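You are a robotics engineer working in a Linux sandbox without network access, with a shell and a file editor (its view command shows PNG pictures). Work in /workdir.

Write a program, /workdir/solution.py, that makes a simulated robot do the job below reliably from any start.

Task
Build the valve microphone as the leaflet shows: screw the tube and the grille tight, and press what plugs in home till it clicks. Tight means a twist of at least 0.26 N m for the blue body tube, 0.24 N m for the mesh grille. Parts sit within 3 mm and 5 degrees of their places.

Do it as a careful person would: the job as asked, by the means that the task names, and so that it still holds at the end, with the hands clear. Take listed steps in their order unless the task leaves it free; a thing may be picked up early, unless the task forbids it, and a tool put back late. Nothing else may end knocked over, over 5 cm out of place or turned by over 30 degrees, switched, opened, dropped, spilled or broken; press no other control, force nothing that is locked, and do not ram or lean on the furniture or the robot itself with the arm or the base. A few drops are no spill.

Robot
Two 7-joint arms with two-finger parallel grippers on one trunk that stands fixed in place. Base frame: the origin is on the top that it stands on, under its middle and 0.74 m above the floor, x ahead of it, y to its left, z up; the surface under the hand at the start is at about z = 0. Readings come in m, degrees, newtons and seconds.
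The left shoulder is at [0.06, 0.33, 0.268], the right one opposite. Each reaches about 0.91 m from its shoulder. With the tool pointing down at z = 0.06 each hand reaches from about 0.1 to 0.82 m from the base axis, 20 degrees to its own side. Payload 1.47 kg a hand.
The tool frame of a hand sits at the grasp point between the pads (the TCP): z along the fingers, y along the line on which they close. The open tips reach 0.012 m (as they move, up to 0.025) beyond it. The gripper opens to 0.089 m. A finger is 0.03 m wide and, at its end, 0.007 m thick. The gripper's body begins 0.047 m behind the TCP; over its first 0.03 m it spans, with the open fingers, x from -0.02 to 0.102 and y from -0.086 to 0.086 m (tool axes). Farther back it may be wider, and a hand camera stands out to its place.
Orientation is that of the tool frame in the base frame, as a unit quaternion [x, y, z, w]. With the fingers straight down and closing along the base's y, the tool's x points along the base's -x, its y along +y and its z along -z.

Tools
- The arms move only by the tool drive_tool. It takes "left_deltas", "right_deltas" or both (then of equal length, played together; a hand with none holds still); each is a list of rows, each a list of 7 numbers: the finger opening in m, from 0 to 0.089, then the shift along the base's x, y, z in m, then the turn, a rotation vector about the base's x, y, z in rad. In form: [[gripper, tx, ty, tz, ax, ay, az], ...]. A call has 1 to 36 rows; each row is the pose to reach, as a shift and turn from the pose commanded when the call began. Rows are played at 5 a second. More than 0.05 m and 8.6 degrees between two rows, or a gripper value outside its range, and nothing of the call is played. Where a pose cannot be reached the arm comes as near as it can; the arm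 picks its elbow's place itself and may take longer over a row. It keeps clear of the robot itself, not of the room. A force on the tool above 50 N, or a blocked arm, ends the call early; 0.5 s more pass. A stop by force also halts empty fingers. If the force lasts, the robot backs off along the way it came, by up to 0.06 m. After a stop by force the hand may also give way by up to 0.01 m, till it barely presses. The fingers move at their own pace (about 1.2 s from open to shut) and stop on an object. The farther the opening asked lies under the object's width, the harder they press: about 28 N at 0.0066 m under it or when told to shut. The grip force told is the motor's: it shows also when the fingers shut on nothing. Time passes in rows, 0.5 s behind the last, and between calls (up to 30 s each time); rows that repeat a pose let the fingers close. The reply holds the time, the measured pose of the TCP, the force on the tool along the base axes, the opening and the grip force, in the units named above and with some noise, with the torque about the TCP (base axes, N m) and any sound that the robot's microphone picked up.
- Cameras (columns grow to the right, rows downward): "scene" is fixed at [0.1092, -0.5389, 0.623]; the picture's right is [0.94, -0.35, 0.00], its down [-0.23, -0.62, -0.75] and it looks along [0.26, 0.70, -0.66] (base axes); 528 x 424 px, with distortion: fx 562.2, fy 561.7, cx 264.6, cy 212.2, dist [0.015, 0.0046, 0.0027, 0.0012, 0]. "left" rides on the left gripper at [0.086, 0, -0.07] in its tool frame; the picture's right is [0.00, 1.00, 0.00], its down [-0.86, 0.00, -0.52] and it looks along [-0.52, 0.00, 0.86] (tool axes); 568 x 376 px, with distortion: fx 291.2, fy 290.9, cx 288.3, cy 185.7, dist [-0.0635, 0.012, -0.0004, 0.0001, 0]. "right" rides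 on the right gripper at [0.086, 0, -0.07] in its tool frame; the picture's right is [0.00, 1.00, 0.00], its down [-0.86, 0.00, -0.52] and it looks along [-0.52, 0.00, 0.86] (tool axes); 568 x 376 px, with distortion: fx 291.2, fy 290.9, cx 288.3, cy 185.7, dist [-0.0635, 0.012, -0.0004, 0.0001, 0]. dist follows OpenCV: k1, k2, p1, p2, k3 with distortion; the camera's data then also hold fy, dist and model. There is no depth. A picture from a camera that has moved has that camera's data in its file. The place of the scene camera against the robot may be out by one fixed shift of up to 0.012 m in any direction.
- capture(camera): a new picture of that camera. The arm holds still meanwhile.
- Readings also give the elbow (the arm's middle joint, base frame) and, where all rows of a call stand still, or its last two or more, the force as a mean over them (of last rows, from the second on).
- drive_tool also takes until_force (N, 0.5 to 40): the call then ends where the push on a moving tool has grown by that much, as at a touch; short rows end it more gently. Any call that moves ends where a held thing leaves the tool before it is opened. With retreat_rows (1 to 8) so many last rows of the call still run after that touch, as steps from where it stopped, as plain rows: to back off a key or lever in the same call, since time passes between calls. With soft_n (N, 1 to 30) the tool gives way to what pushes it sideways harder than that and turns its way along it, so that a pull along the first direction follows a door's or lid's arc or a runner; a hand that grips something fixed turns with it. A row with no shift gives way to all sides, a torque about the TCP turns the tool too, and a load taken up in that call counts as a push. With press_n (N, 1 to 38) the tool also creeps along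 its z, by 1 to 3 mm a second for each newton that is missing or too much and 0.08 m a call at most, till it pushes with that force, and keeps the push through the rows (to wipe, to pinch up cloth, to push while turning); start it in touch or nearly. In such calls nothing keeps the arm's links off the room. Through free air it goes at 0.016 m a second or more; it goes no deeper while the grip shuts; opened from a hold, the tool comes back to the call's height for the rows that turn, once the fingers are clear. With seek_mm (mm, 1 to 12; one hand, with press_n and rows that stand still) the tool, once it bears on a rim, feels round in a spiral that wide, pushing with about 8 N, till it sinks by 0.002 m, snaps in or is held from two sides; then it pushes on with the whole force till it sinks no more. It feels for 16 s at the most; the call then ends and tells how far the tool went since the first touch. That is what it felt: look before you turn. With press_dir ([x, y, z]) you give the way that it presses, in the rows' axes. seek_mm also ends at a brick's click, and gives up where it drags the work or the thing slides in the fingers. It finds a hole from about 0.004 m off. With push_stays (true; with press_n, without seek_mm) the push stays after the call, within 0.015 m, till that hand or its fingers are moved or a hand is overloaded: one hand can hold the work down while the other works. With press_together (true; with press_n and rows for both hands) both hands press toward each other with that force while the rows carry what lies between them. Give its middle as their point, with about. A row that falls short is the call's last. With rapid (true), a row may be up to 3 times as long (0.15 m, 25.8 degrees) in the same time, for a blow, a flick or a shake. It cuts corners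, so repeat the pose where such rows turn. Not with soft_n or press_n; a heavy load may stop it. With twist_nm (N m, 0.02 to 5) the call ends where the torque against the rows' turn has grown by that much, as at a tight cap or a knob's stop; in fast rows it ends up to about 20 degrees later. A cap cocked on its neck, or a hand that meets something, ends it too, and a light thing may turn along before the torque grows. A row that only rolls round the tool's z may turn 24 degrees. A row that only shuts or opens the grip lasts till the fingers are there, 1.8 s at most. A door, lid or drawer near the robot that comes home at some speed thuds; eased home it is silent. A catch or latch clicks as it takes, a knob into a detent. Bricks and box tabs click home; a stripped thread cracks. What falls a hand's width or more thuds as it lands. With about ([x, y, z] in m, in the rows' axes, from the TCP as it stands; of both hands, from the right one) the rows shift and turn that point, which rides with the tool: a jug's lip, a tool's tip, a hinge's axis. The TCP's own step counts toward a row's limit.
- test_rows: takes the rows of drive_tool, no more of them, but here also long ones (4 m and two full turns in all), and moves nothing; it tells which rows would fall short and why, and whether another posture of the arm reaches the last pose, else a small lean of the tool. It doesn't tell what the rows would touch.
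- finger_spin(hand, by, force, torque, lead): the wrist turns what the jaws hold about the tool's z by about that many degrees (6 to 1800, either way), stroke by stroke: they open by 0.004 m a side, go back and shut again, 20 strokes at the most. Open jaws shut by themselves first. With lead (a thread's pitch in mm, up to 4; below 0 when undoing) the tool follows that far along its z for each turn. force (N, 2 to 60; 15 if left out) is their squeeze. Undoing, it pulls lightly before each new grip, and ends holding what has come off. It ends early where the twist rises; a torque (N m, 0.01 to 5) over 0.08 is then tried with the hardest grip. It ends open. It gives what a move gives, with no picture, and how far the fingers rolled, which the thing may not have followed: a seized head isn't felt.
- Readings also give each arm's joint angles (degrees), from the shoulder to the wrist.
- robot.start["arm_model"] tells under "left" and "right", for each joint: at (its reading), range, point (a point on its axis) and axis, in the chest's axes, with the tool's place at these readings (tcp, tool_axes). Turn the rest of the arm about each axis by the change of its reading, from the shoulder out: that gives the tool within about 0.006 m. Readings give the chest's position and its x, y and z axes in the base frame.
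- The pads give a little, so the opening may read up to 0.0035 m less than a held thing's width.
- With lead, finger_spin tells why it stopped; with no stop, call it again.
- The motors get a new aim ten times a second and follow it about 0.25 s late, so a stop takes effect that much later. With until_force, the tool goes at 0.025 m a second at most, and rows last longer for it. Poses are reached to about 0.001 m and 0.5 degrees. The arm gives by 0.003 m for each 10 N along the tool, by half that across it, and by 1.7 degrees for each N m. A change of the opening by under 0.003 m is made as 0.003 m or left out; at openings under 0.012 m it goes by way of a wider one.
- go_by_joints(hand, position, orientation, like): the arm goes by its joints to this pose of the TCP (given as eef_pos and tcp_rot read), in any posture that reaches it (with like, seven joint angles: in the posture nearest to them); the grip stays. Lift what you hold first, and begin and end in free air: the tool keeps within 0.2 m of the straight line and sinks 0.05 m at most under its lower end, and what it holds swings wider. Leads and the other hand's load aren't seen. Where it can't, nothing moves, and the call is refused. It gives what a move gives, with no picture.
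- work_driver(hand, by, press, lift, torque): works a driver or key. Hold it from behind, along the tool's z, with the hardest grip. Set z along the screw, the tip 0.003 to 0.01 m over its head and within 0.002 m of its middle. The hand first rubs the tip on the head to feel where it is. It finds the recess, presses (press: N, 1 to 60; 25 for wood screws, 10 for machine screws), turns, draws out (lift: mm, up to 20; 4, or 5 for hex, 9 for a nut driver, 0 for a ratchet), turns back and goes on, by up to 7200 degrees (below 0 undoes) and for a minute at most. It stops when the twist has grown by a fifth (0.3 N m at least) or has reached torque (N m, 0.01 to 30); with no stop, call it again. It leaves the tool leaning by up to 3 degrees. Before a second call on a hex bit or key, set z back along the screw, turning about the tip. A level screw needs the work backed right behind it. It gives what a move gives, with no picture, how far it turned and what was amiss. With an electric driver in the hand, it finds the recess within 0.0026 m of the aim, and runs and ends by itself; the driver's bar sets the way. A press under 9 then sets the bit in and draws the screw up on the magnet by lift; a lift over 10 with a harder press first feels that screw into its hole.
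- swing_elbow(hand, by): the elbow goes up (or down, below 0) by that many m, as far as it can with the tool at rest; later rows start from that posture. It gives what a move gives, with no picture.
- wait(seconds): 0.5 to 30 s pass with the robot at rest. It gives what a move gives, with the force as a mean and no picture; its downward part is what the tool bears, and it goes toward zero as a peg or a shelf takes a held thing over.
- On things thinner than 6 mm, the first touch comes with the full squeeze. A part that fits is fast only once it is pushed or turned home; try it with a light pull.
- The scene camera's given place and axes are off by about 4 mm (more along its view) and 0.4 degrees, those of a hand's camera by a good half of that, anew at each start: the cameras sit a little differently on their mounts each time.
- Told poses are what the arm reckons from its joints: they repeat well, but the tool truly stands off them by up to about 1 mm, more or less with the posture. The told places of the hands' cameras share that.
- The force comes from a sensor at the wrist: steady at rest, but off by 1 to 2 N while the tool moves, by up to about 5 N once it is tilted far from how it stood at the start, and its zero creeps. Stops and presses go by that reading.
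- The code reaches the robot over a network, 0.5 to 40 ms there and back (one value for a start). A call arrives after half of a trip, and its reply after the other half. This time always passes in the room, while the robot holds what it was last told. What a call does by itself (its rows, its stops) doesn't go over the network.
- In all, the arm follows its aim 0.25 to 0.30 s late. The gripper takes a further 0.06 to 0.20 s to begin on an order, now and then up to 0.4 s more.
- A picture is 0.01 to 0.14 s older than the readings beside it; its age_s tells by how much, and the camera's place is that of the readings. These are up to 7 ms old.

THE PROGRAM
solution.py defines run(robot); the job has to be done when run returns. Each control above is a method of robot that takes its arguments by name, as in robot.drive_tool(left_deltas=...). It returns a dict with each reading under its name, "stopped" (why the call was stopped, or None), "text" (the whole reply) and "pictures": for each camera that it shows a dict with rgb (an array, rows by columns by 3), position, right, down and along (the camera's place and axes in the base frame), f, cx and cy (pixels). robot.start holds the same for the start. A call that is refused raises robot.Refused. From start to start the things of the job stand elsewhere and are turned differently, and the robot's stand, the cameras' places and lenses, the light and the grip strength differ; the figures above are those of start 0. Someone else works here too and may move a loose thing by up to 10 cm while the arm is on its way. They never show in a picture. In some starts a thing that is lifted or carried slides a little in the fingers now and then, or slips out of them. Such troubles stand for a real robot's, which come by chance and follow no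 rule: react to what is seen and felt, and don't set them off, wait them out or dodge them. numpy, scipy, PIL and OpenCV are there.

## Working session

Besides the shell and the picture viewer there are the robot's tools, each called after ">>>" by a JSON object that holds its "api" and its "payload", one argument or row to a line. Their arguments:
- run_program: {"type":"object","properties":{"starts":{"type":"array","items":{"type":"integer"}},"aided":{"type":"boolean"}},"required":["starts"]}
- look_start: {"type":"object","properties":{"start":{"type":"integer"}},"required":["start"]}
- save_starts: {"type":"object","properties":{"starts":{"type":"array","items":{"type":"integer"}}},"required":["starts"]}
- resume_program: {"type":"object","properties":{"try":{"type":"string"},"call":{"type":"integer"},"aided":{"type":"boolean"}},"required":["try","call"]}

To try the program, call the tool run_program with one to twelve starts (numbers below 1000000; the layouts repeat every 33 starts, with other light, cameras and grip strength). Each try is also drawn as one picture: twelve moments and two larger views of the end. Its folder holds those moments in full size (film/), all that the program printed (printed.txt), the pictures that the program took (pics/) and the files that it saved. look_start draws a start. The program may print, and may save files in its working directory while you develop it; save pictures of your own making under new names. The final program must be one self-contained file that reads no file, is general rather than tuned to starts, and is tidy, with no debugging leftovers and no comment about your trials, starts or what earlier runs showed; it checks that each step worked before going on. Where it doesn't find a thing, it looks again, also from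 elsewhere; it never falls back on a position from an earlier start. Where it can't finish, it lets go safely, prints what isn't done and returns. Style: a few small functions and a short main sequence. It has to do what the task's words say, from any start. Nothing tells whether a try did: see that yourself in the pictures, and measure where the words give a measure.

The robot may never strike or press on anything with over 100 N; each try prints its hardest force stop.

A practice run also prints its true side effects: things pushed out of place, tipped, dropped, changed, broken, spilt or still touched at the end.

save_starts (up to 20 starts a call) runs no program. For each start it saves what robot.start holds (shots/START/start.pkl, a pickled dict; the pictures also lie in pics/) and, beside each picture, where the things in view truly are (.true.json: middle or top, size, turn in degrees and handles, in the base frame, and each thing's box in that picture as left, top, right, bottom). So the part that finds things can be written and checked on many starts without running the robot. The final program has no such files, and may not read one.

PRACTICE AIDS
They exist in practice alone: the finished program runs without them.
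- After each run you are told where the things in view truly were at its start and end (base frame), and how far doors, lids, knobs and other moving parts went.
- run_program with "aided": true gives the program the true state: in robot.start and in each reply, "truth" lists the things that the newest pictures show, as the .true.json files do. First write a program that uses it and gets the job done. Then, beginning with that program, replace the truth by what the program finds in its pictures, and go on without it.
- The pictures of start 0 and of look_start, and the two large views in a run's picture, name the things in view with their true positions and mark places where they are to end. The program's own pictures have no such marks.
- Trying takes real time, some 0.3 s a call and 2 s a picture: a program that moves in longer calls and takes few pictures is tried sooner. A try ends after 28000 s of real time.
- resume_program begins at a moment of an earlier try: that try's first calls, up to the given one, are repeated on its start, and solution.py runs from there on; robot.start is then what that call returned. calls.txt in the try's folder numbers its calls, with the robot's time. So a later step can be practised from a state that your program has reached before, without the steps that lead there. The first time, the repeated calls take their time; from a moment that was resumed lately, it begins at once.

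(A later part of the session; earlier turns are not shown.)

View /workdir/v/a.png

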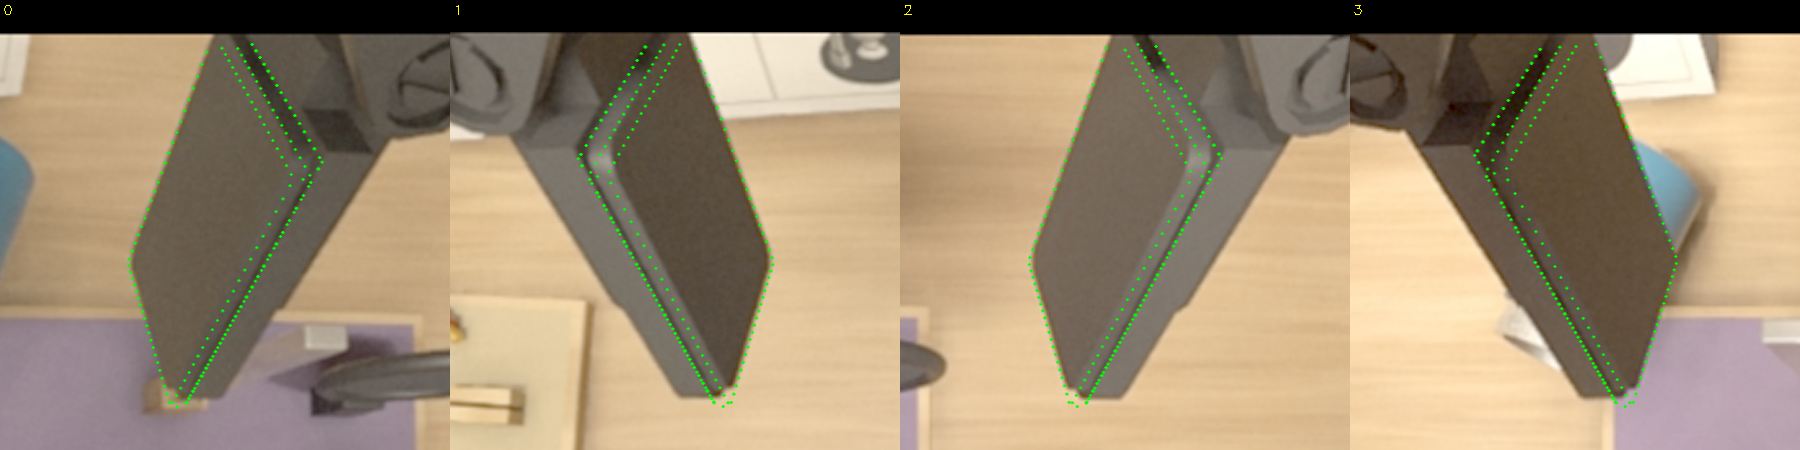

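```bash
cd /workdir && ls && wc -l src/*.py *.py && cat src/00_head.py src/10_geometry.py
```

```text
build.py
crop.py
devlib.py
dims.py
grid.py
mic.py
mont.py
mounts.pkl
ortho.py
pics
runs
shots
solution.py
src
start0
t1.py
t2.py
t3.py
truthlib.py
v
    9 src/00_head.py
  167 src/10_geometry.py
   44 src/20_parts.py
  164 src/30_vision.py
    2 build.py
   10 crop.py
   24 devlib.py
   39 dims.py
   18 grid.py
  382 mic.py
   15 mont.py
   14 ortho.py
   30 solution.py
   15 t1.py
   26 t2.py
   38 t3.py
    6 truthlib.py
 1003 total
"""Builds the valve microphone of the leaflet."""
from collections import namedtuple
from itertools import product

import cv2
import numpy as np
from numpy.linalg import inv, norm
from scipy.spatial.transform import Rotation

# ---------------------------------------------------------------- geometry

MM = 0.001
EYE = np.eye(4)


def shift(x=0.0, y=0.0, z=0.0):
    T = np.eye(4)
    T[:3, 3] = x, y, z
    return T


def turn(axis, degrees):
    T = np.eye(4)
    T[:3, :3] = Rotation.from_euler(axis, degrees, degrees=True).as_matrix()
    return T


def frame(position, z, x):
    """The pose at this position whose z is given and whose x lies as near as can be to x."""
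    z = unit(z)
    x = unit(x - z * np.dot(x, z))
    T = shift(*position)
    T[:3, :3] = np.c_[x, np.cross(z, x), z]
    return T


def nudge(T, step):
    """T shifted by step[:3] and turned about its own origin by step[3:], both in the outer axes."""
    out = shift(*(T[:3, 3] + step[:3]))
    out[:3, :3] = cv2.Rodrigues(np.array(step[3:], float))[0] @ T[:3, :3]
    return out


def step_between(A, B):
    """The step with which nudge takes A to B."""
    return np.r_[B[:3, 3] - A[:3, 3], Rotation.from_matrix(B[:3, :3] @ A[:3, :3].T).as_rotvec()]


def apply(T, points):
    return points @ np.swapaxes(T[..., :3, :3], -1, -2) + T[..., None, :3, 3]


def unit(v):
    return np.asarray(v) / (norm(v, axis=-1, keepdims=True) + 1e-12)


Shape = namedtuple("Shape", "paint pose half bore round taper rims")


def rod(paint, diameter, z0, z1, bore=0, top=None, at=(0, 0), axes=EYE, rims=(-1, 1)):
    """A cylinder, tube or cone along z, in mm."""
    top = diameter if top is None else top
    r = (diameter + top) / 4
    return Shape(paint, axes @ shift(*np.r_[at, (z0 + z1) / 2] * MM), np.array([r, r, (z1 - z0) / 2]) * MM,
                 np.array([bore, bore]) * MM / 2, True, (top - diameter) / 2 / (z1 - z0), rims)


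def bar(paint, wx, wy, z0, z1, bore=(0, 0), at=(0, 0), axes=EYE, rims=(-1, 1)):
    """A box or a rectangular tube along z, in mm."""
    return Shape(paint, axes @ shift(*np.r_[at, (z0 + z1) / 2] * MM), np.array([wx, wy, z1 - z0]) * MM / 2,
                 np.array(bore) * MM / 2, False, 0.0, rims)


def placed(shapes, T):
    return [s._replace(pose=T @ s.pose) for s in shapes]


class Solid:
    """A union of shapes that tells distances and what it hides."""

    def __init__(self, shapes):
        back = np.array([inv(s.pose) for s in shapes], np.float32)
        self.axes = back[:, :3, :3].transpose(1, 0, 2).reshape(-1, 3)
        self.origin = back[:, :3, 3].T.reshape(-1, 1)
        self.half = np.array([s.half for s in shapes], np.float32).T[..., None]
        self.bore = np.array([s.bore if s.bore[0] else (-1, -1) for s in shapes], np.float32).T[..., None]
        self.round = np.array([[s.round] for s in shapes])
        self.taper = np.array([[s.taper] for s in shapes], np.float32)

    def distance(self, points):
        """Signed distance of each point (any leading shape) to the nearest shape."""
        flat = points.reshape(-1, 3).astype(np.float32)
        out = np.concatenate([self._distance(flat[i:i + 4000]) for i in range(0, max(len(flat), 1), 4000)])
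        return out.reshape(points.shape[:-1])

    def _distance(self, points):
        x, y, z = (self.axes @ points.T + self.origin).reshape(3, len(self.round), -1)
        radius = np.sqrt(x * x + y * y)
        x = np.where(self.round, radius, np.abs(x))
        y = np.where(self.round, 0, np.abs(y))
        dx, dy, dz = x - self.half[0] - self.taper * z, y - self.half[1], np.abs(z) - self.half[2]
        dx = np.maximum(dx, np.minimum(self.bore[0] - x, self.bore[1] - y))
        outside = np.sqrt(np.maximum(dx, 0) ** 2 + np.maximum(dy, 0) ** 2 + np.maximum(dz, 0) ** 2)
        return (outside + np.minimum(np.maximum(np.maximum(dx, dy), dz), 0)).min(0)

    def hides(self, points, eye):
        """Which points can't be seen from the eye."""
        ray, length = unit(eye - points), norm(eye - points, axis=1)
        travel, hidden = np.full(len(points), 0.0004), np.zeros(len(points), bool)
        live = np.arange(len(points))
        while len(live):
            d = self.distance(points[live] + ray[live] * travel[live, None])
            hidden[live] = d < -0.0001
            travel[live] += np.maximum(d, 0) + 0.0004 + 0.04 * travel[live]
            live = live[~hidden[live] & (travel[live] < length[live] - 0.015)]
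        return hidden


def loop(half, is_round, spacing):
    """Points round a circle or a rectangle in the plane z = 0, and their outward normals."""
    if is_round:
        a = np.linspace(0, 2 * np.pi, max(12, int(2 * np.pi * half[0] / spacing)), endpoint=False)
        normals = np.c_[np.cos(a), np.sin(a), 0 * a]
        return normals * half[0], normals
    points, normals = [], []
    for k, sign in product((0, 1), (-1, 1)):
        along = spread(half[1 - k], spacing)[:, None] * EYE[1 - k, :3]
        points.append(along + sign * half[k] * EYE[k, :3])
        normals.append(np.tile(sign * EYE[k, :3], (len(along), 1)))
    return np.concatenate(points), np.concatenate(normals)


def spread(half, spacing):
    n = max(1, round(2 * half / spacing))
    return (np.arange(n) + 0.5) * 2 * half / n - half


def outline(shape, eye, spacing):
    """Points on a shape's edges and silhouette, with the edge's direction and the way into the shape."""
    up, half, lines = EYE[2, :3], shape.half, []
    for end in shape.rims:
        walls = [(half[:2] + shape.taper * end * half[2], 1)] + [(shape.bore, -1)] * bool(shape.bore[0])
        for size, side in walls:
            points, normals = loop(size, shape.round, spacing)
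            lines.append((points + end * half[2] * up, np.cross(up, normals), -side * normals - end * up))
    z = spread(half[2], spacing)[:, None]
    if shape.round:
        e = apply(inv(shape.pose), eye[None])[0]
        cosine = (half[0] + shape.taper * e[2]) / (np.hypot(e[0], e[1]) + 1e-9)
        angles = np.arctan2(e[1], e[0]) + np.array([-1, 1]) * np.arccos(cosine) if abs(cosine) < 1 else []
        corners = [half[0] * np.array([np.cos(a), np.sin(a), 0]) for a in angles]
    else:
        corners = [np.array([i * half[0], j * half[1], 0]) for i, j in product((-1, 1), repeat=2)]
    for corner in corners:
        way, one = up + shape.taper * unit(corner), np.ones_like(z)
        lines.append((corner + z * way, one * way, -one * unit(corner)))
    if not lines:
        return np.zeros((3, 0, 3))
    points, way, inward = (np.concatenate(x) for x in zip(*lines))
    return np.array([apply(shape.pose, points), way @ shape.pose[:3, :3].T, inward @ shape.pose[:3, :3].T])


def skin(shape, spacing):
    """Points spread evenly over a shape's outer surface."""
    half, patches = shape.half, []
    for z in spread(half[2], spacing):
        patches.append(loop(half[:2] + shape.taper * z, shape.round, spacing)[0] + [0, 0, z])
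    for end in (-1, 1):
        size = half[:2] + shape.taper * end * half[2]
        grid = np.array(list(product(spread(size[0], spacing), spread(size[1], spacing), [end * half[2]])))
        r = norm(grid[:, :2], axis=1)
        on = (r < size[0]) & (r >= shape.bore[0]) if shape.round else (np.abs(grid[:, :2]) >= shape.bore).any(1)
        patches.append(grid[on])
    return apply(shape.pose, np.concatenate(patches))
```

```bash
cd /workdir && cat src/20_parts.py src/30_vision.py
```

```text
# ---------------------------------------------------------------- the things

PAINTS = {k: [0, 0, 0, 9, 9, 9] for k in "slate steel red black white brass copper gold glass core green rubber blue ivory foil mesh wood".split()}
FACING = turn("y", 90)

BASE = [rod("slate", 150, 0, 11.8), rod("steel", 40, 12, 20, top=24, rims=()), rod("black", 20, 20, 32, rims=()),
        rod("steel", 30, 32, 46, top=50, rims=()), rod("steel", 53, 46, 62, rims=(1,)), rod("steel", 44.7, 62, 77.6, rims=(-1,)),
        rod("red", 11.2, 77.6, 84, 6.3, at=(-9.85, 9.1)), rod("black", 13.4, 77.6, 84, 8.7, at=(-11.3, -7.6)),
        rod("white", 15.5, 77.6, 84, 10.3, at=(12.65, 0)), bar("brass", 7.4, 35.8, 77.6, 84, (2.4, 30.6)),
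        bar("steel", 15, 20.9, 11.8, 35.3, (8.2, 14.1), at=(56.6, 0))]
SHAPES = {
    "transformer": [rod("gold", 8, 0, 7), rod("copper", 14, 7, 29)],
    "capacitor": [rod("gold", 6, 0, 7), rod("red", 11, 7, 43)],
    "valve": [rod("gold", 10, 0, 7), rod("white", 16, 7, 15), rod("core", 15, 15, 47, rims=()), rod("core", 15, 47, 54, top=6, rims=())],
    "circuit board": [bar("green", 2, 30, 0, 76), bar("white", 12, 22, 76, 89), rod("gold", 4, 89, 96)],
    "rubber ring": [rod("rubber", 55, 0, 7, 46)],
    "tube": [rod("blue", 52, 0, 80, 45), rod("steel", 46, 80, 96, 39)],
    "brass ring": [rod("brass", 56, 0, 7, 47)],
    "capsule": [rod("black", 10, 0, 10), rod("ivory", 32, -6, 6, axes=shift(z=0.025) @ FACING), rod("foil", 25, -6.1, 6.1, axes=shift(z=0.025) @ FACING)],
    "grille": [rod("steel", 54, 0, 12, 47), rod("mesh", 53, 12, 50, rims=()), rod("mesh", 53, 50, 60, top=44, rims=()), rod("mesh", 44, 60, 66, top=16, rims=())],
    "post": [bar("steel", 8, 14, 0, 125)],
    "pop screen": [bar("black", 15, 21, 0, 23, (8.8, 14.8)), rod("black", 82, -4, 4, axes=shift(z=0.064) @ FACING)],
}


def finger_tip(opening):
    """How far beyond the TCP the finger tips stand; they swing on links of 55 mm."""
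    return np.sqrt(0.055 ** 2 - (opening / 2 - 0.009) ** 2) - 0.030


def pads(opening):
    w, tip = opening / 2 / MM, finger_tip(opening) / MM
    return [s for side in (-1, 1) for s in (bar("black", 30, 6, tip - 38, tip, at=(0, side * (w + 3))),
                                            bar("black", 29, 6, tip - 38, tip - 10, at=(0, side * (w + 9))))]


def fingers(opening):
    w, tip = opening / 2 / MM, finger_tip(opening) / MM
    return pads(opening) + [bar("black", 30, 32, tip - 70, tip - 38, at=(0, side * (w + 21))) for side in (-1, 1)]


CAMERA = frame([0.0857, 0, -0.0711], [-0.517, 0, 0.856], [0, 1, 0])


# ---------------------------------------------------------------- seeing

class View:
    """A hand camera's picture, with the place that it was taken from."""

    def __init__(self, picture, pose, fingers, white):
        self.pose, self.fingers = pose, fingers
        self.focal = np.array([picture["f"], picture["fy"]])
        self.centre = np.array([picture["cx"], picture["cy"]])
        self.dist = picture["dist"]
        self.rgb = cv2.GaussianBlur(picture["rgb"].astype(np.float32), (0, 0), 0.6) / np.float32(white)
        self.size = np.array(self.rgb.shape[1::-1])
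        log = np.log(self.rgb + 8)
        light = log.mean(2)
        self.colour = np.dstack([log[..., 0] - log[..., 1], log[..., 1] - log[..., 2], light - np.percentile(light, 60)])
        self.maps = {}

    def pixels(self, points):
        """Pixels of points given in the camera's axes."""
        xy = points[..., :2] / np.maximum(points[..., 2:], 0.01)
        xy = np.clip(xy, -1.5, 1.5)
        r2 = (xy * xy).sum(-1, keepdims=True)
        k1, k2, p1, p2, _ = self.dist
        skew = 2 * xy * (xy @ [p2, p1])[..., None] + r2 * [p2, p1]
        return self.centre + self.focal * (xy * (1 + r2 * (k1 + k2 * r2)) + skew)

    def project(self, points):
        return self.pixels(apply(inv(self.pose), points))

    def ground(self, pixels, z):
        """The points at height z that these pixels show."""
        xy = (np.asarray(pixels, float) - self.centre) / self.focal
        xy = cv2.undistortPoints(xy.reshape(-1, 1, 2), np.eye(3), np.array(self.dist))[:, 0]
        rays = np.c_[xy, np.ones(len(xy))] @ self.pose[:3, :3].T
        return self.pose[:3, 3] + rays * (z - self.pose[2, 3]) / np.minimum(rays[:, 2:], -0.05)

    def shows(self, pixels, margin=2):
        return ((pixels > margin) & (pixels < self.size - 1 - margin)).all(-1)

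    def likeness(self, paint):
        """For each pixel, from 0 to 1, how well its colour suits this paint."""
        if paint not in self.maps:
            tones = np.reshape(PAINTS[paint], (-1, 2, 3)).astype(np.float32)
            misfit = np.min([(((self.colour - mean) / sd) ** 2).sum(2) for mean, sd in tones], axis=0)
            self.maps[paint] = 1 / (1 + (misfit / 7) ** 3)
        return self.maps[paint]


def sample(image, pixels):
    flat = pixels.reshape(-1, pixels.shape[-2], 2).astype(np.float32)
    values = cv2.remap(image, flat, None, cv2.INTER_LINEAR, borderMode=cv2.BORDER_REPLICATE)
    return values.reshape(pixels.shape[:-1] + image.shape[2:])


class Sight:
    """The edges that some shapes should show in one view, and the picture's contrast across them."""

    def __init__(self, view, shapes, to_camera, screen, reach):
        eye = inv(to_camera)[:3, 3]
        spacings = [4 * norm(s.pose[:3, 3] - eye) / view.focal[0] * max(1, s.half.max() / 0.03) for s in shapes]
        lines = [outline(s, eye, spacing) for s, spacing in zip(shapes, spacings)]
        owner = np.repeat(np.arange(len(shapes)), [line.shape[1] for line in lines])
        points, way, inward = np.concatenate(lines, axis=1)
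        at, ahead, inside = (view.pixels(apply(to_camera, points + 1e-4 * d)) for d in (0, way, inward))
        keep = view.shows(at, 3)
        keep[keep] = ~Solid(shapes + placed(screen, inv(to_camera) @ inv(view.pose))).hides(points[keep], eye)
        along = unit(ahead - at)[keep]
        normal = along @ [[0, 1], [-1, 0]]
        self.view, self.points, self.at, self.owner = view, points[keep], at[keep], owner[keep]
        self.normal = normal * np.where((normal * (inside - at)[keep]).sum(1) > 0, -1, 1)[:, None]
        self.offsets = np.arange(-reach, reach + 0.1, 0.5)
        self.contrast = np.zeros((0, len(self.offsets)))
        if keep.any():
            self.contrast = self._contrast([s.paint for s in shapes], along)

    def _contrast(self, paints, along):
        offsets = np.r_[self.offsets[0] - [1, 0.5], self.offsets, self.offsets[-1] + [0.5, 1]]
        line = self.at[:, None] + offsets[:, None] * self.normal[:, None]
        rgb = np.mean([sample(self.view.rgb, line + k * along[:, None]) for k in (-1.2, 0, 1.2)], axis=0)
        change, level = rgb[:, 4:] - rgb[:, :-4], (rgb[:, 4:] + rgb[:, :-4]) / 2 + 10
        shading = unit(level) * (change * unit(level)).sum(2, keepdims=True)
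        contrast = norm(2.5 * (change - shading) + shading, axis=2) / (cv2.blur(norm(level, axis=2), (9, 1)) + 30)
        within = line[:, 2:-2] - 1.5 * self.normal[:, None]
        for k, paint in enumerate(paints):
            if (self.owner == k).any():
                contrast[self.owner == k] *= 0.3 + 0.7 * sample(self.view.likeness(paint), within[self.owner == k])
        return contrast

    def slide(self, to_camera):
        """How many pixels each edge point has moved outward if the shapes stand at this pose."""
        return ((self.view.pixels(apply(to_camera, self.points)) - self.at) * self.normal).sum(1)


def align(targets, doubt, reaches=(8, 3, 2)):
    """Fits unknowns of the given standard deviations so that edges lie where the pictures show them.

    Each target is (view, shapes, a function from the unknowns to the shapes' pose in the camera, other shapes
    in the way). Returns the unknowns and for each target the share of its edges that were found."""
    doubt = np.asarray(doubt, float)
    x, identity = np.zeros(len(doubt)), np.eye(len(doubt))
    for reach in reaches:
        sights = [Sight(view, shapes, pose(x * doubt), screen, reach + 1) for view, shapes, pose, screen in targets]
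        contrast = np.concatenate([s.contrast for s in sights])
        if len(contrast) < 6:
            return x * doubt, np.zeros(len(targets))
        J = np.concatenate([np.array([s.slide(t[2]((x + 0.01 * e) * doubt)) for e in identity]).T / 0.01
                            for s, t in zip(sights, targets)])
        step = best_overlap(J, contrast, x, reach) if reach > 3 else np.zeros(len(x))
        for blur in (1.5, 1.0, 0.7, 0.7):
            offset, strength = nearest_edges(contrast, sights[0].offsets, J @ step, blur)
            weight = strength / (1 + ((offset - J @ step) / blur) ** 2) ** 2
            step = np.linalg.solve(J.T * weight @ J + identity, J.T @ (weight * offset) - x)
        x = x + step
    found = np.split(strength * np.exp(-(offset - J @ step) ** 2 / 1.5), np.cumsum([len(s.at) for s in sights])[:-1])
    return x * doubt, np.array([f.sum() / (len(f) + 4) for f in found])


def best_overlap(J, contrast, x, reach):
    """A random search for the step that lays the most edge points on contrast."""
    random = np.random.default_rng(0)
    rows = random.permutation(len(J))[:400]
    table = cv2.GaussianBlur(contrast[rows] / (contrast[rows] + 0.15), (7, 1), 1.5)
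    table[:, [0, -1]] = np.median(table, axis=1, keepdims=True)
    J, middle = J[rows], table.shape[1] // 2
    gains, ways = np.linalg.eigh(J.T @ J / len(J))
    scale = ways * np.minimum(1.2, 0.4 * reach / np.sqrt(np.abs(gains) + 1e-9))
    steps = np.zeros((1, len(x)))
    for width, keep in ((1, 40), (0.4, 20), (0.2, 8), (0.1, 1)):
        parents = steps[random.integers(len(steps), size=1000)]
        steps = np.r_[steps, parents + width * random.normal(size=parents.shape) @ scale.T]
        columns = np.clip(np.rint(2 * steps @ J.T).astype(int) + middle, 0, 2 * middle)
        merit = table[np.arange(len(J)), columns].mean(1) - 0.002 * ((x + steps) ** 2).sum(1)
        steps = steps[np.argsort(-merit)[:keep]]
    return steps[0]


def nearest_edges(contrast, offsets, expected, blur):
    """For each edge point the offset of the best peak of contrast near the expected one, and its strength."""
    left, middle, right = contrast[:, :-2], contrast[:, 1:-1], contrast[:, 2:]
    peaks = offsets[1:-1] + 0.25 * np.clip((left - right) / np.minimum(left - 2 * middle + right, -1e-9), -1, 1)
    strength = np.where((middle >= left) & (middle > right), middle ** 2 / (middle ** 2 + 0.1 ** 2), 0)
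    best = (strength * np.exp(-0.5 * ((peaks - expected[:, None]) / (1.5 * blur)) ** 2)).argmax(1)
    rows = np.arange(len(best))
    return peaks[rows, best], strength[rows, best]


def fit(shapes, T, views, doubt, others=(), reaches=(8, 3, 2)):
    """The pose near T at which the shapes match the views, and the share of edges found in each view.

    The doubt holds three shifts in mm and three turns in degrees along the shapes' own axes."""
    pivot = shift(*middle_of(shapes))

    def moved(x):
        return T @ nudge(pivot, x) @ inv(pivot)

    targets = [(v, shapes, lambda x, back=inv(v.pose): back @ moved(x), v.fingers + list(others)) for v in views]
    x, found = align(targets, np.r_[np.array(doubt[:3]) * MM, np.radians(doubt[3:])] + 1e-7, reaches)
    return moved(x), found


def middle_of(shapes):
    return np.average([s.pose[:3, 3] for s in shapes], axis=0, weights=[s.half.prod() for s in shapes])
```

```bash
cd /workdir && cat devlib.py dims.py t3.py mont.py truthlib.py build.py solution.py
```

```text
import pickle,cv2,numpy as np,time,glob
from mic import *
from mont import mont
np.set_printoptions(precision=2,suppress=True,linewidth=200)
def toolpose(w,h):
    T=shift(*w[h+'_eef_pos']); T[:3,:3]=Rotation.from_quat(w[h+'_tcp_rot']).as_matrix(); return T
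def campose(p):
    T=shift(*p['position']); T[:3,:3]=Rotation.from_matrix(np.c_[p['right'],p['down'],p['along']]).as_matrix(); return T
def mkview(e,white=(1,1,1),mode='cam',mount=EYE):
    n,h,az,el,r=e; p=r['pictures'][h]; C=campose(p)
    if mode=='tool': C=toolpose(r['w'],h)@CAMERA
    w=r['w'][h+'_opening'] if 'w' in r else 0.0887
    v=View(p,C@mount,placed(fingers(w),C@inv(CAMERA)),white); v.raw=p['rgb']; v.hand=h; v.name=n; v.truth={t['name']:t for t in r.get('truth',[])}; v.tool=C@inv(CAMERA); v.opening=w
    return v
def overlay(v,shapes,T,out=380,half=None,centre=None,others=(),screen=None,gamma=0.8):
    s=Sight(v,shapes,inv(v.pose)@T,(v.fingers if screen is None else screen)+list(others),2)
    if len(s.at)<2: return np.zeros((out,out,3),np.uint8)
    u=(s.at.min(0)+s.at.max(0))/2 if centre is None else v.project(np.array([centre]))[0]
    half=half or (np.ptp(s.at,axis=0).max()*0.6+3); k=out/(2*half)
    M=np.array([[-k,0,out/2+k*u[0]],[0,-k,out/2+k*u[1]]])
    im=cv2.warpAffine(v.raw[...,::-1].copy(),M,(out,out),flags=cv2.INTER_CUBIC); im=(255*(im/255.)**gamma).astype(np.uint8)
    for p in s.at@M[:,:2].T+M[:,2]: cv2.circle(im,(int(p[0]*16),int(p[1]*16)),14,(0,255,0),-1,cv2.LINE_AA,4)
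    return im
TN={'transformer':'copper transformer','capacitor':'red capacitor','valve':'glass valve','circuit board':'circuit board','rubber ring':'rubber ring','tube':'blue body tube','brass ring':'brass ring','capsule':'gold capsule','grille':'mesh grille','post':'metal post','pop screen':'pop screen','base':'microphone base'}
from devlib import *
def raw_outline(view,shapes,tc,spacings=None):
    eye=inv(tc)[:3,3]
    if spacings is None: spacings=[4*norm(s.pose[:3,3]-eye)/view.focal[0]*max(1,s.half.max()/0.03) for s in shapes]
    return np.concatenate([outline(s,eye,sp) for s,sp in zip(shapes,spacings)],axis=1)[0],spacings
def dimfit(build,P,free,reaches=(4,3,2,2),verbose=True,blurs=None):
    """P: dict name->value; free: dict name->sd; build(P)->list of (view,shapes,to_cam,screen)"""
    names=list(free); sd=np.array([free[n] for n in names],float); P0=dict(P); x=np.zeros(len(names))
    cur=lambda x:{**P0,**{n:P0[n]+v*s for n,v,s in zip(names,x,sd)}}
    for reach in reaches:
        tg=build(cur(x)); S=[Sight(*t,reach+1) for t in tg]; sel=[]
        for t,s in zip(tg,S):
            pts,sp=raw_outline(*t[:3]); key={tuple(p):i for i,p in enumerate(pts)}
            sel.append(([key[tuple(p)] for p in s.points],sp,len(pts)))
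        J=[]
        for k in range(len(x)):
            for h in (1e-4,-1e-4,0):
                e=x.copy(); e[k]+=h; col=[]; ok=True
                for t0,t,s,(idx,sp,n) in zip(tg,build(cur(e)),S,sel):
                    same=len(t0[1])==len(t[1]) and all(np.array_equal(a.pose,b.pose) and np.array_equal(a.half,b.half) and np.array_equal(a.bore,b.bore) for a,b in zip(t0[1],t[1]))
                    if same: col.append(s.slide(t[2])/(h or 1)); continue
                    pts,_=raw_outline(*t[:3],sp)
                    if len(pts)!=n: ok=False;break
                    col.append(((t[0].pixels(apply(t[2],pts[idx]))-s.at)*s.normal).sum(1)/(h or 1))
                if ok: break
            J.append(np.concatenate(col))
        J=np.array(J).T; C=np.concatenate([s.contrast for s in S]); step=np.zeros(len(x))
        for blur in ((reach,)*3 if reach>2 else ())+(1.5,1.0,0.7,0.7):
            off,st=nearest_edges(C,S[0].offsets,J@step,blur); w=st/(1+((off-J@step)/blur)**2)**2
            H=J.T*w@J+np.eye(len(x)); step=np.linalg.solve(H,J.T@(w*off)-x)
        x=x+step
    r=off-J@step; out=cur(x); err=np.sqrt(np.diag(inv(H)))*sd
    if verbose: print('rms',np.sqrt((w*r*r).sum()/w.sum()).round(3),'found',w.mean().round(3),' '.join(f'{n}={out[n]:.2f}({e:.2f})' for n,e in zip(names,err) if not n.startswith('_')))
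    return out
def six(P,p): return np.r_[[P.get(p+k,0)*MM for k in 'xyz'],np.radians([P.get(p+k,0) for k in 'abc'])]
def addsix(P,F,p,t,r):
    for k,s in zip('xyzabc',np.r_[np.ones(3)*t,np.ones(3)*r]):
        P.setdefault(p+k,0)
        if s>0: F[p+k]=s
from dims import *
M={}
for s in range(11):
    L=pickle.load(open(f'runs/007_start{s}/log.pkl','rb'))
    for h in ('left','right'):
      res=[]
      for mode in ('cam','tool'):
        V=[mkview(e,mode=mode) for e in L if e[1]==h]
        t=[v.truth['microphone base'] for v in V if v.name=='base'][0]
        B0=shift(*t['centre'][:2],0)@turn('z',t['yaw']-90)
        V=[v for v in V if v.shows(v.project(B0[None,:3,3]),50)[0]]
        tg=[(v,BASE,lambda x,v=v:inv(v.pose@nudge(EYE,x[:6]))@nudge(B0,x[6:]),v.fingers) for v in V]
        x,f=align(tg,[.0016]*3+[.003]*3+[.0005,.0005,.0003,1e-6,1e-6,.007],(10,5,3,2))
        res.append(f.mean())
        if mode=='cam': print(s,h,x*([1000]*3+[57]*3+[1000]*3+[57]*3),f,end=' '); M[s,h]=x[:6]
      print(np.round(res,3))
pickle.dump(M,open('mounts.pkl','wb'))
X=np.array(list(M.values()))*([1000]*3+[57]*3); print(X.mean(0),X.std(0))
def padsP(P,o):
    w, tip = o/2/MM+P['w'], finger_tip(o)/MM
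    return [s for side in (-1, 1) for s in (bar("black", P['pw'], 2, tip - 38, tip+P['pt'], at=(0, side * (w + 1))),
                                            bar("black", P['bw'], P['by'], tip - 40, tip+P['bt'], at=(0, side * (w + 2+P['by']/2))))]
VV=[]
for s in range(11):
    L=pickle.load(open(f'runs/007_start{s}/log.pkl','rb'))
    for h in ('left','right'):
        VV.append(mkview([e for e in L if e[1]==h][2],mount=nudge(EYE,M[s,h])))
P=dict(w=0,pw=30,pt=-0.5,bw=26,by=5,bt=-0.5)
def build(P): return [(v,padsP(P,v.opening),inv(v.pose@nudge(EYE,six(P,f'_{i}')))@v.tool@nudge(EYE,six(P,'t')),v.fingers[4:]) for i,v in enumerate(VV)]
F={k:1.5 for k in P}
P=dimfit(build,P,F,(6,4,3))
for i in range(len(VV)): addsix(P,F,f'_{i}',0.4,0)
addsix(P,F,'t',[0.5,0.5,0],0)
P=dimfit(build,P,F,(3,2))
print(np.std([six(P,f'_{i}')*1000 for i in range(22)],0))
ims=[]
for v,sh,tc,sc in build(P)[:2]: ims+=[overlay(v,sh[k:k+2],v.pose@tc,screen=sc,gamma=0.5,out=450) for k in (0,2)]
mont(ims,'v/a.png',4,1)
import sys, cv2, numpy as np
def mont(files, out, cols=3, scale=1.0, labels=None):
    ims=[cv2.imread(f) if isinstance(f,str) else f for f in files]
    ims=[cv2.resize(i,None,fx=scale,fy=scale,interpolation=cv2.INTER_CUBIC) for i in ims]
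    h=max(i.shape[0] for i in ims); w=max(i.shape[1] for i in ims)
    rows=(len(ims)+cols-1)//cols
    M=np.zeros((rows*h,cols*w,3),np.uint8)
    for k,i in enumerate(ims):
        i=i.copy()
        l=labels[k] if labels else (files[k][-32:] if isinstance(files[k],str) else str(k))
        cv2.putText(i,l,(3,14),0,0.45,(0,0,0),3);cv2.putText(i,l,(3,14),0,0.45,(0,255,255),1)
        M[k//cols*h:k//cols*h+i.shape[0],k%cols*w:k%cols*w+i.shape[1]]=i
    cv2.imwrite(out,M)
if __name__=='__main__':
    mont(sys.argv[4:],sys.argv[1],int(sys.argv[2]),float(sys.argv[3]))
import json,pickle
def truth(s):
    d={}
    for c in ['scene','left','right']:
        for t in json.load(open(f'/workdir/shots/{s}/pics/000_{c}.true.json'))['things']: d[t['name']]=t
    return d
import glob
open('/workdir/mic.py','w').write(''.join(open(f).read() for f in sorted(glob.glob('/workdir/src/*.py'))).rstrip()+'\n')
import numpy as np, cv2, pickle, time
from scipy.spatial.transform import Rotation as Rot
CAM_P=np.array([0.086,0,-0.07]); a=np.radians(31.1)
CAM_R=np.array([[0,-np.cos(a),-np.sin(a)],[1,0,0],[0,-np.sin(a),np.cos(a)]])
def cam_pose(target, az, el, dist):
    az,el=np.radians(az),np.radians(el)
    along=np.array([np.cos(az)*np.cos(el),np.sin(az)*np.cos(el),-np.sin(el)])
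    d=np.array([np.cos(az)*np.sin(el),np.sin(az)*np.sin(el),np.cos(el)])
    Rc=np.c_[np.cross(d,along),d,along]
    R=Rc@CAM_R.T
    return np.array(target)-along*dist-R@CAM_P, R
def run(robot):
    log=[]; T={t['name']:t for t in robot.start['truth']}
    def go(hand,p,R):
        try:
            return robot.go_by_joints(hand=hand,position=[float(x) for x in p],orientation=[float(x) for x in Rot.from_matrix(R).as_quat()])
        except robot.Refused as e:
            print('refused',hand,np.round(p,2),e)
    def shot(hand,name,*a):
        if not go(hand,*cam_pose(*a)): return
        w=robot.wait(seconds=0.5)
        r=robot.capture(camera=hand); r.pop('text'); r['w']=w; log.append((name,hand,a[1],a[2],r))
    D=np.diag([-1.,1,-1])
    go('left',[0.36,0.5,0.35],D)
    for hand,s in (('right',-1),('left',1)):
        for y in (0.48,0.29,0.1): shot(hand,'survey',[0.31,s*y,0],0,90,0.36)
        b=np.array(T['microphone base']['centre'])+[0,0,0.04]
        for az in (-s*30,-s*120): shot(hand,'base',b,az,59,0.19)
        go(hand,[0.36,s*0.45,0.35],D)
    pickle.dump(log,open('log.pkl','wb'))
```

View /workdir/start0/pics/000_scene.png

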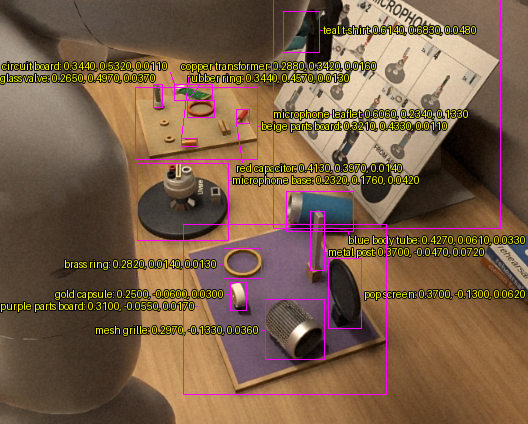

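```bash
cd /workdir && ls runs runs/005_start0 runs/005_start0/pics | head -80; cat t2.py; cat shots/0/pics/000_scene.true.json | python3 -c "
import json,sys
for t in json.load(sys.stdin)['things']: print(t)"
```

```text
runs:
003_start0
004_start0
005_start0
005_start1
006_start0
007_start0
007_start1
007_start10
007_start2
007_start3
007_start4
007_start5
007_start6
007_start7
007_start8
007_start9

runs/005_start0:
calls.txt
film
film.png
log.pkl
pics
printed.txt
solution.py

runs/005_start0/pics:
000_left.json
000_left.png
000_right.json
000_right.png
000_scene.json
000_scene.png
006_left.json
006_left.png
012_left.json
012_left.png
018_left.json
018_left.png
024_left.json
024_left.png
030_left.json
030_left.png
036_left.json
036_left.png
042_left.json
042_left.png
048_left.json
048_left.png
054_left.json
054_left.png
060_left.json
060_left.png
066_left.json
066_left.png
072_left.json
072_left.png
078_left.json
078_left.png
085_right.json
085_right.png
091_right.json
091_right.png
097_right.json
097_right.png
103_right.json
103_right.png
109_right.json
109_right.png
115_right.json
115_right.png
121_right.json
121_right.png
127_right.json
127_right.png
132_right.json
132_right.png
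138_right.json
138_right.png
from dims import *
def base(P):
    d=P['deck'];t=P['top']
    return [rod("slate", P['D'], 0, P['H']), rod("steel", 40, 12, 20, top=24, rims=()), rod("black", 20, 20, 32, rims=()),
        rod("steel", 30, 32, 46, top=50, rims=()), rod("steel", P['cup'], P['sh']-8, P['sh'], rims=(1,)), rod("steel", P['neck'], P['sh'], d, rims=(-1,)),
        rod("red", P['ro'], d, t, P['ri'], at=(P['rx'], P['ry'])), rod("black", P['ko'], d, t, P['ki'], at=(P['kx'], P['ky'])),
        rod("white", P['wo'], d, t, P['wi'], at=(P['wx'], P['wy'])), bar("brass", P['sx'], P['sy'], d, t, (P['six'], P['siy']),at=(P['s0'],0)),
        bar("steel", P['px'], P['py'], P['H'], P['ph'], (P['pix'], P['piy']), at=(P['pr'], 0))]
P=dict(D=150,H=12,cup=52,sh=60,neck=44,deck=77,top=84,ro=11.6,ri=6.6,rx=-10,ry=9,ko=13.6,ki=8.6,kx=-11.3,ky=-7.7,wo=15.6,wi=10.6,wx=12.5,wy=0,sx=7.2,sy=36,six=2.6,siy=30.8,s0=0,px=15,py=21,ph=30,pix=8.8,piy=14.8,pr=58)
L=pickle.load(open('runs/004_start0/log.pkl','rb'))
V=[mkview(e) for e in L[:9]]
B0=shift(.232,.176,0)@turn('z',-15)
def build(P):
    sh=base(P)
    return [(v,sh,inv(v.pose@nudge(EYE,six(P,'m'))@nudge(EYE,six(P,f'_{i}')))@nudge(B0,six(P,'b')),v.fingers) for i,v in enumerate(V)]
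F={}; addsix(P,F,'m',3,0.3); addsix(P,F,'b',[2,2,.3],[0,0,1])
P=dimfit(build,P,F,(8,5,3))
F.update({k:1.5 for k in P if k not in F and k[0] not in 'mb'}); F['top']=0.3; F['D']=0.5
P=dimfit(build,P,F,(4,3,2))
for i in range(9): addsix(P,F,f'_{i}',0.3,0.05)
P=dimfit(build,P,F,(3,2,2))
for i in range(9): print(six(P,f'_{i}')*[1000,1000,1000,57,57,57])
ims=[]
for v,sh,tc,_ in build(P):
    ims.append(overlay(v,sh,v.pose@tc,half=75,centre=(v.pose@tc@shift(0.01,0,.06))[:3,3],out=600))
mont([ims[i] for i in (0,2,5,6,7,3)],'v/a.png',3,1)
{'name': 'microphone base', 'centre': [0.232, 0.176, 0.042], 'size': [0.15, 0.15, 0.084], 'yaw': 75.0, 'tilt': 0, 'foot_top_z': [0.0, 0.084], 'box': [137, 163, 228, 240]}
{'name': 'rubber ring', 'centre': [0.344, 0.457, 0.013], 'size': [0.055, 0.055, 0.007], 'yaw': 27.0, 'tilt': 0, 'foot_top_z': [0.009, 0.016], 'box': [187, 100, 214, 117]}
{'name': 'brass ring', 'centre': [0.282, 0.014, 0.013], 'size': [0.056, 0.056, 0.007], 'yaw': 2.0, 'tilt': 0, 'foot_top_z': [0.009, 0.016], 'box': [223, 248, 261, 278]}
{'name': 'copper transformer', 'centre': [0.288, 0.342, 0.016], 'size': [0.014, 0.014, 0.029], 'yaw': 74.0, 'tilt': 90, 'foot_top_z': [0.008, 0.024], 'box': [181, 138, 197, 146]}
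{'name': 'red capacitor', 'centre': [0.413, 0.397, 0.014], 'size': [0.011, 0.011, 0.043], 'yaw': 138.0, 'tilt': 90, 'foot_top_z': [0.008, 0.021], 'box': [236, 109, 249, 123]}
{'name': 'glass valve', 'centre': [0.265, 0.497, 0.037], 'size': [0.016, 0.016, 0.056], 'yaw': -94.0, 'tilt': 0, 'foot_top_z': [0.009, 0.065], 'box': [153, 84, 162, 107]}
{'name': 'circuit board', 'centre': [0.344, 0.532, 0.011], 'size': [0.03, 0.012, 0.096], 'yaw': -149.0, 'tilt': 96, 'foot_top_z': [-0.001, 0.022], 'box': [174, 84, 212, 100]}
{'name': 'blue body tube', 'centre': [0.427, 0.061, 0.033], 'size': [0.052, 0.052, 0.096], 'yaw': -21.0, 'tilt': 81, 'foot_top_z': [0.0, 0.067], 'box': [286, 191, 353, 231]}
{'name': 'gold capsule', 'centre': [0.25, -0.06, 0.03], 'size': [0.032, 0.012, 0.041], 'yaw': -90.0, 'tilt': 0, 'foot_top_z': [0.009, 0.05], 'box': [230, 282, 246, 310]}
{'name': 'mesh grille', 'centre': [0.297, -0.133, 0.036], 'size': [0.054, 0.054, 0.066], 'yaw': 119.0, 'tilt': 90, 'foot_top_z': [0.009, 0.063], 'box': [265, 299, 324, 359]}
{'name': 'metal post', 'centre': [0.37, -0.047, 0.072], 'size': [0.014, 0.008, 0.125], 'yaw': -90.0, 'tilt': 0, 'foot_top_z': [0.009, 0.134], 'box': [310, 211, 324, 270]}
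{'name': 'pop screen', 'centre': [0.37, -0.13, 0.062], 'size': [0.082, 0.015, 0.105], 'yaw': -90.0, 'tilt': 0, 'foot_top_z': [0.009, 0.114], 'box': [328, 258, 361, 328]}
{'name': 'purple parts board', 'centre': [0.31, -0.055, 0.017], 'size': [0.25, 0.21, 0.033], 'yaw': -90.0, 'tilt': 0, 'foot_top_z': [0.0, 0.033], 'box': [183, 224, 386, 394]}
{'name': 'microphone leaflet', 'centre': [0.606, 0.234, 0.133], 'size': [0.42, 0.193, 0.265], 'yaw': -87.0, 'tilt': 0, 'foot_top_z': [0.0, 0.265], 'box': [273, -1, 500, 228]}
{'name': 'beige parts board', 'centre': [0.321, 0.433, 0.011], 'size': [0.21, 0.21, 0.021], 'yaw': -94.0, 'tilt': 0, 'foot_top_z': [0.0, 0.021], 'box': [135, 87, 257, 159]}
{'name': 'teal t-shirt', 'centre': [0.614, 0.683, 0.048], 'corners': [[0.549, 0.535, 0.011], [0.698, 0.582, 0.006], [0.677, 0.758, 0.065], [0.523, 0.754, 0.007]], 'top_z': 0.148, 'own_corners': [[0.52, 0.674, 0.008], [0.624, 0.702, 0.006], [0.533, 0.554, 0.016], [0.545, 0.742, 0.005]], 'lies_open': 0.12, 'neck': [0.724, 0.65, 0.009], 'box': [283, 11, 319, 52]}
```

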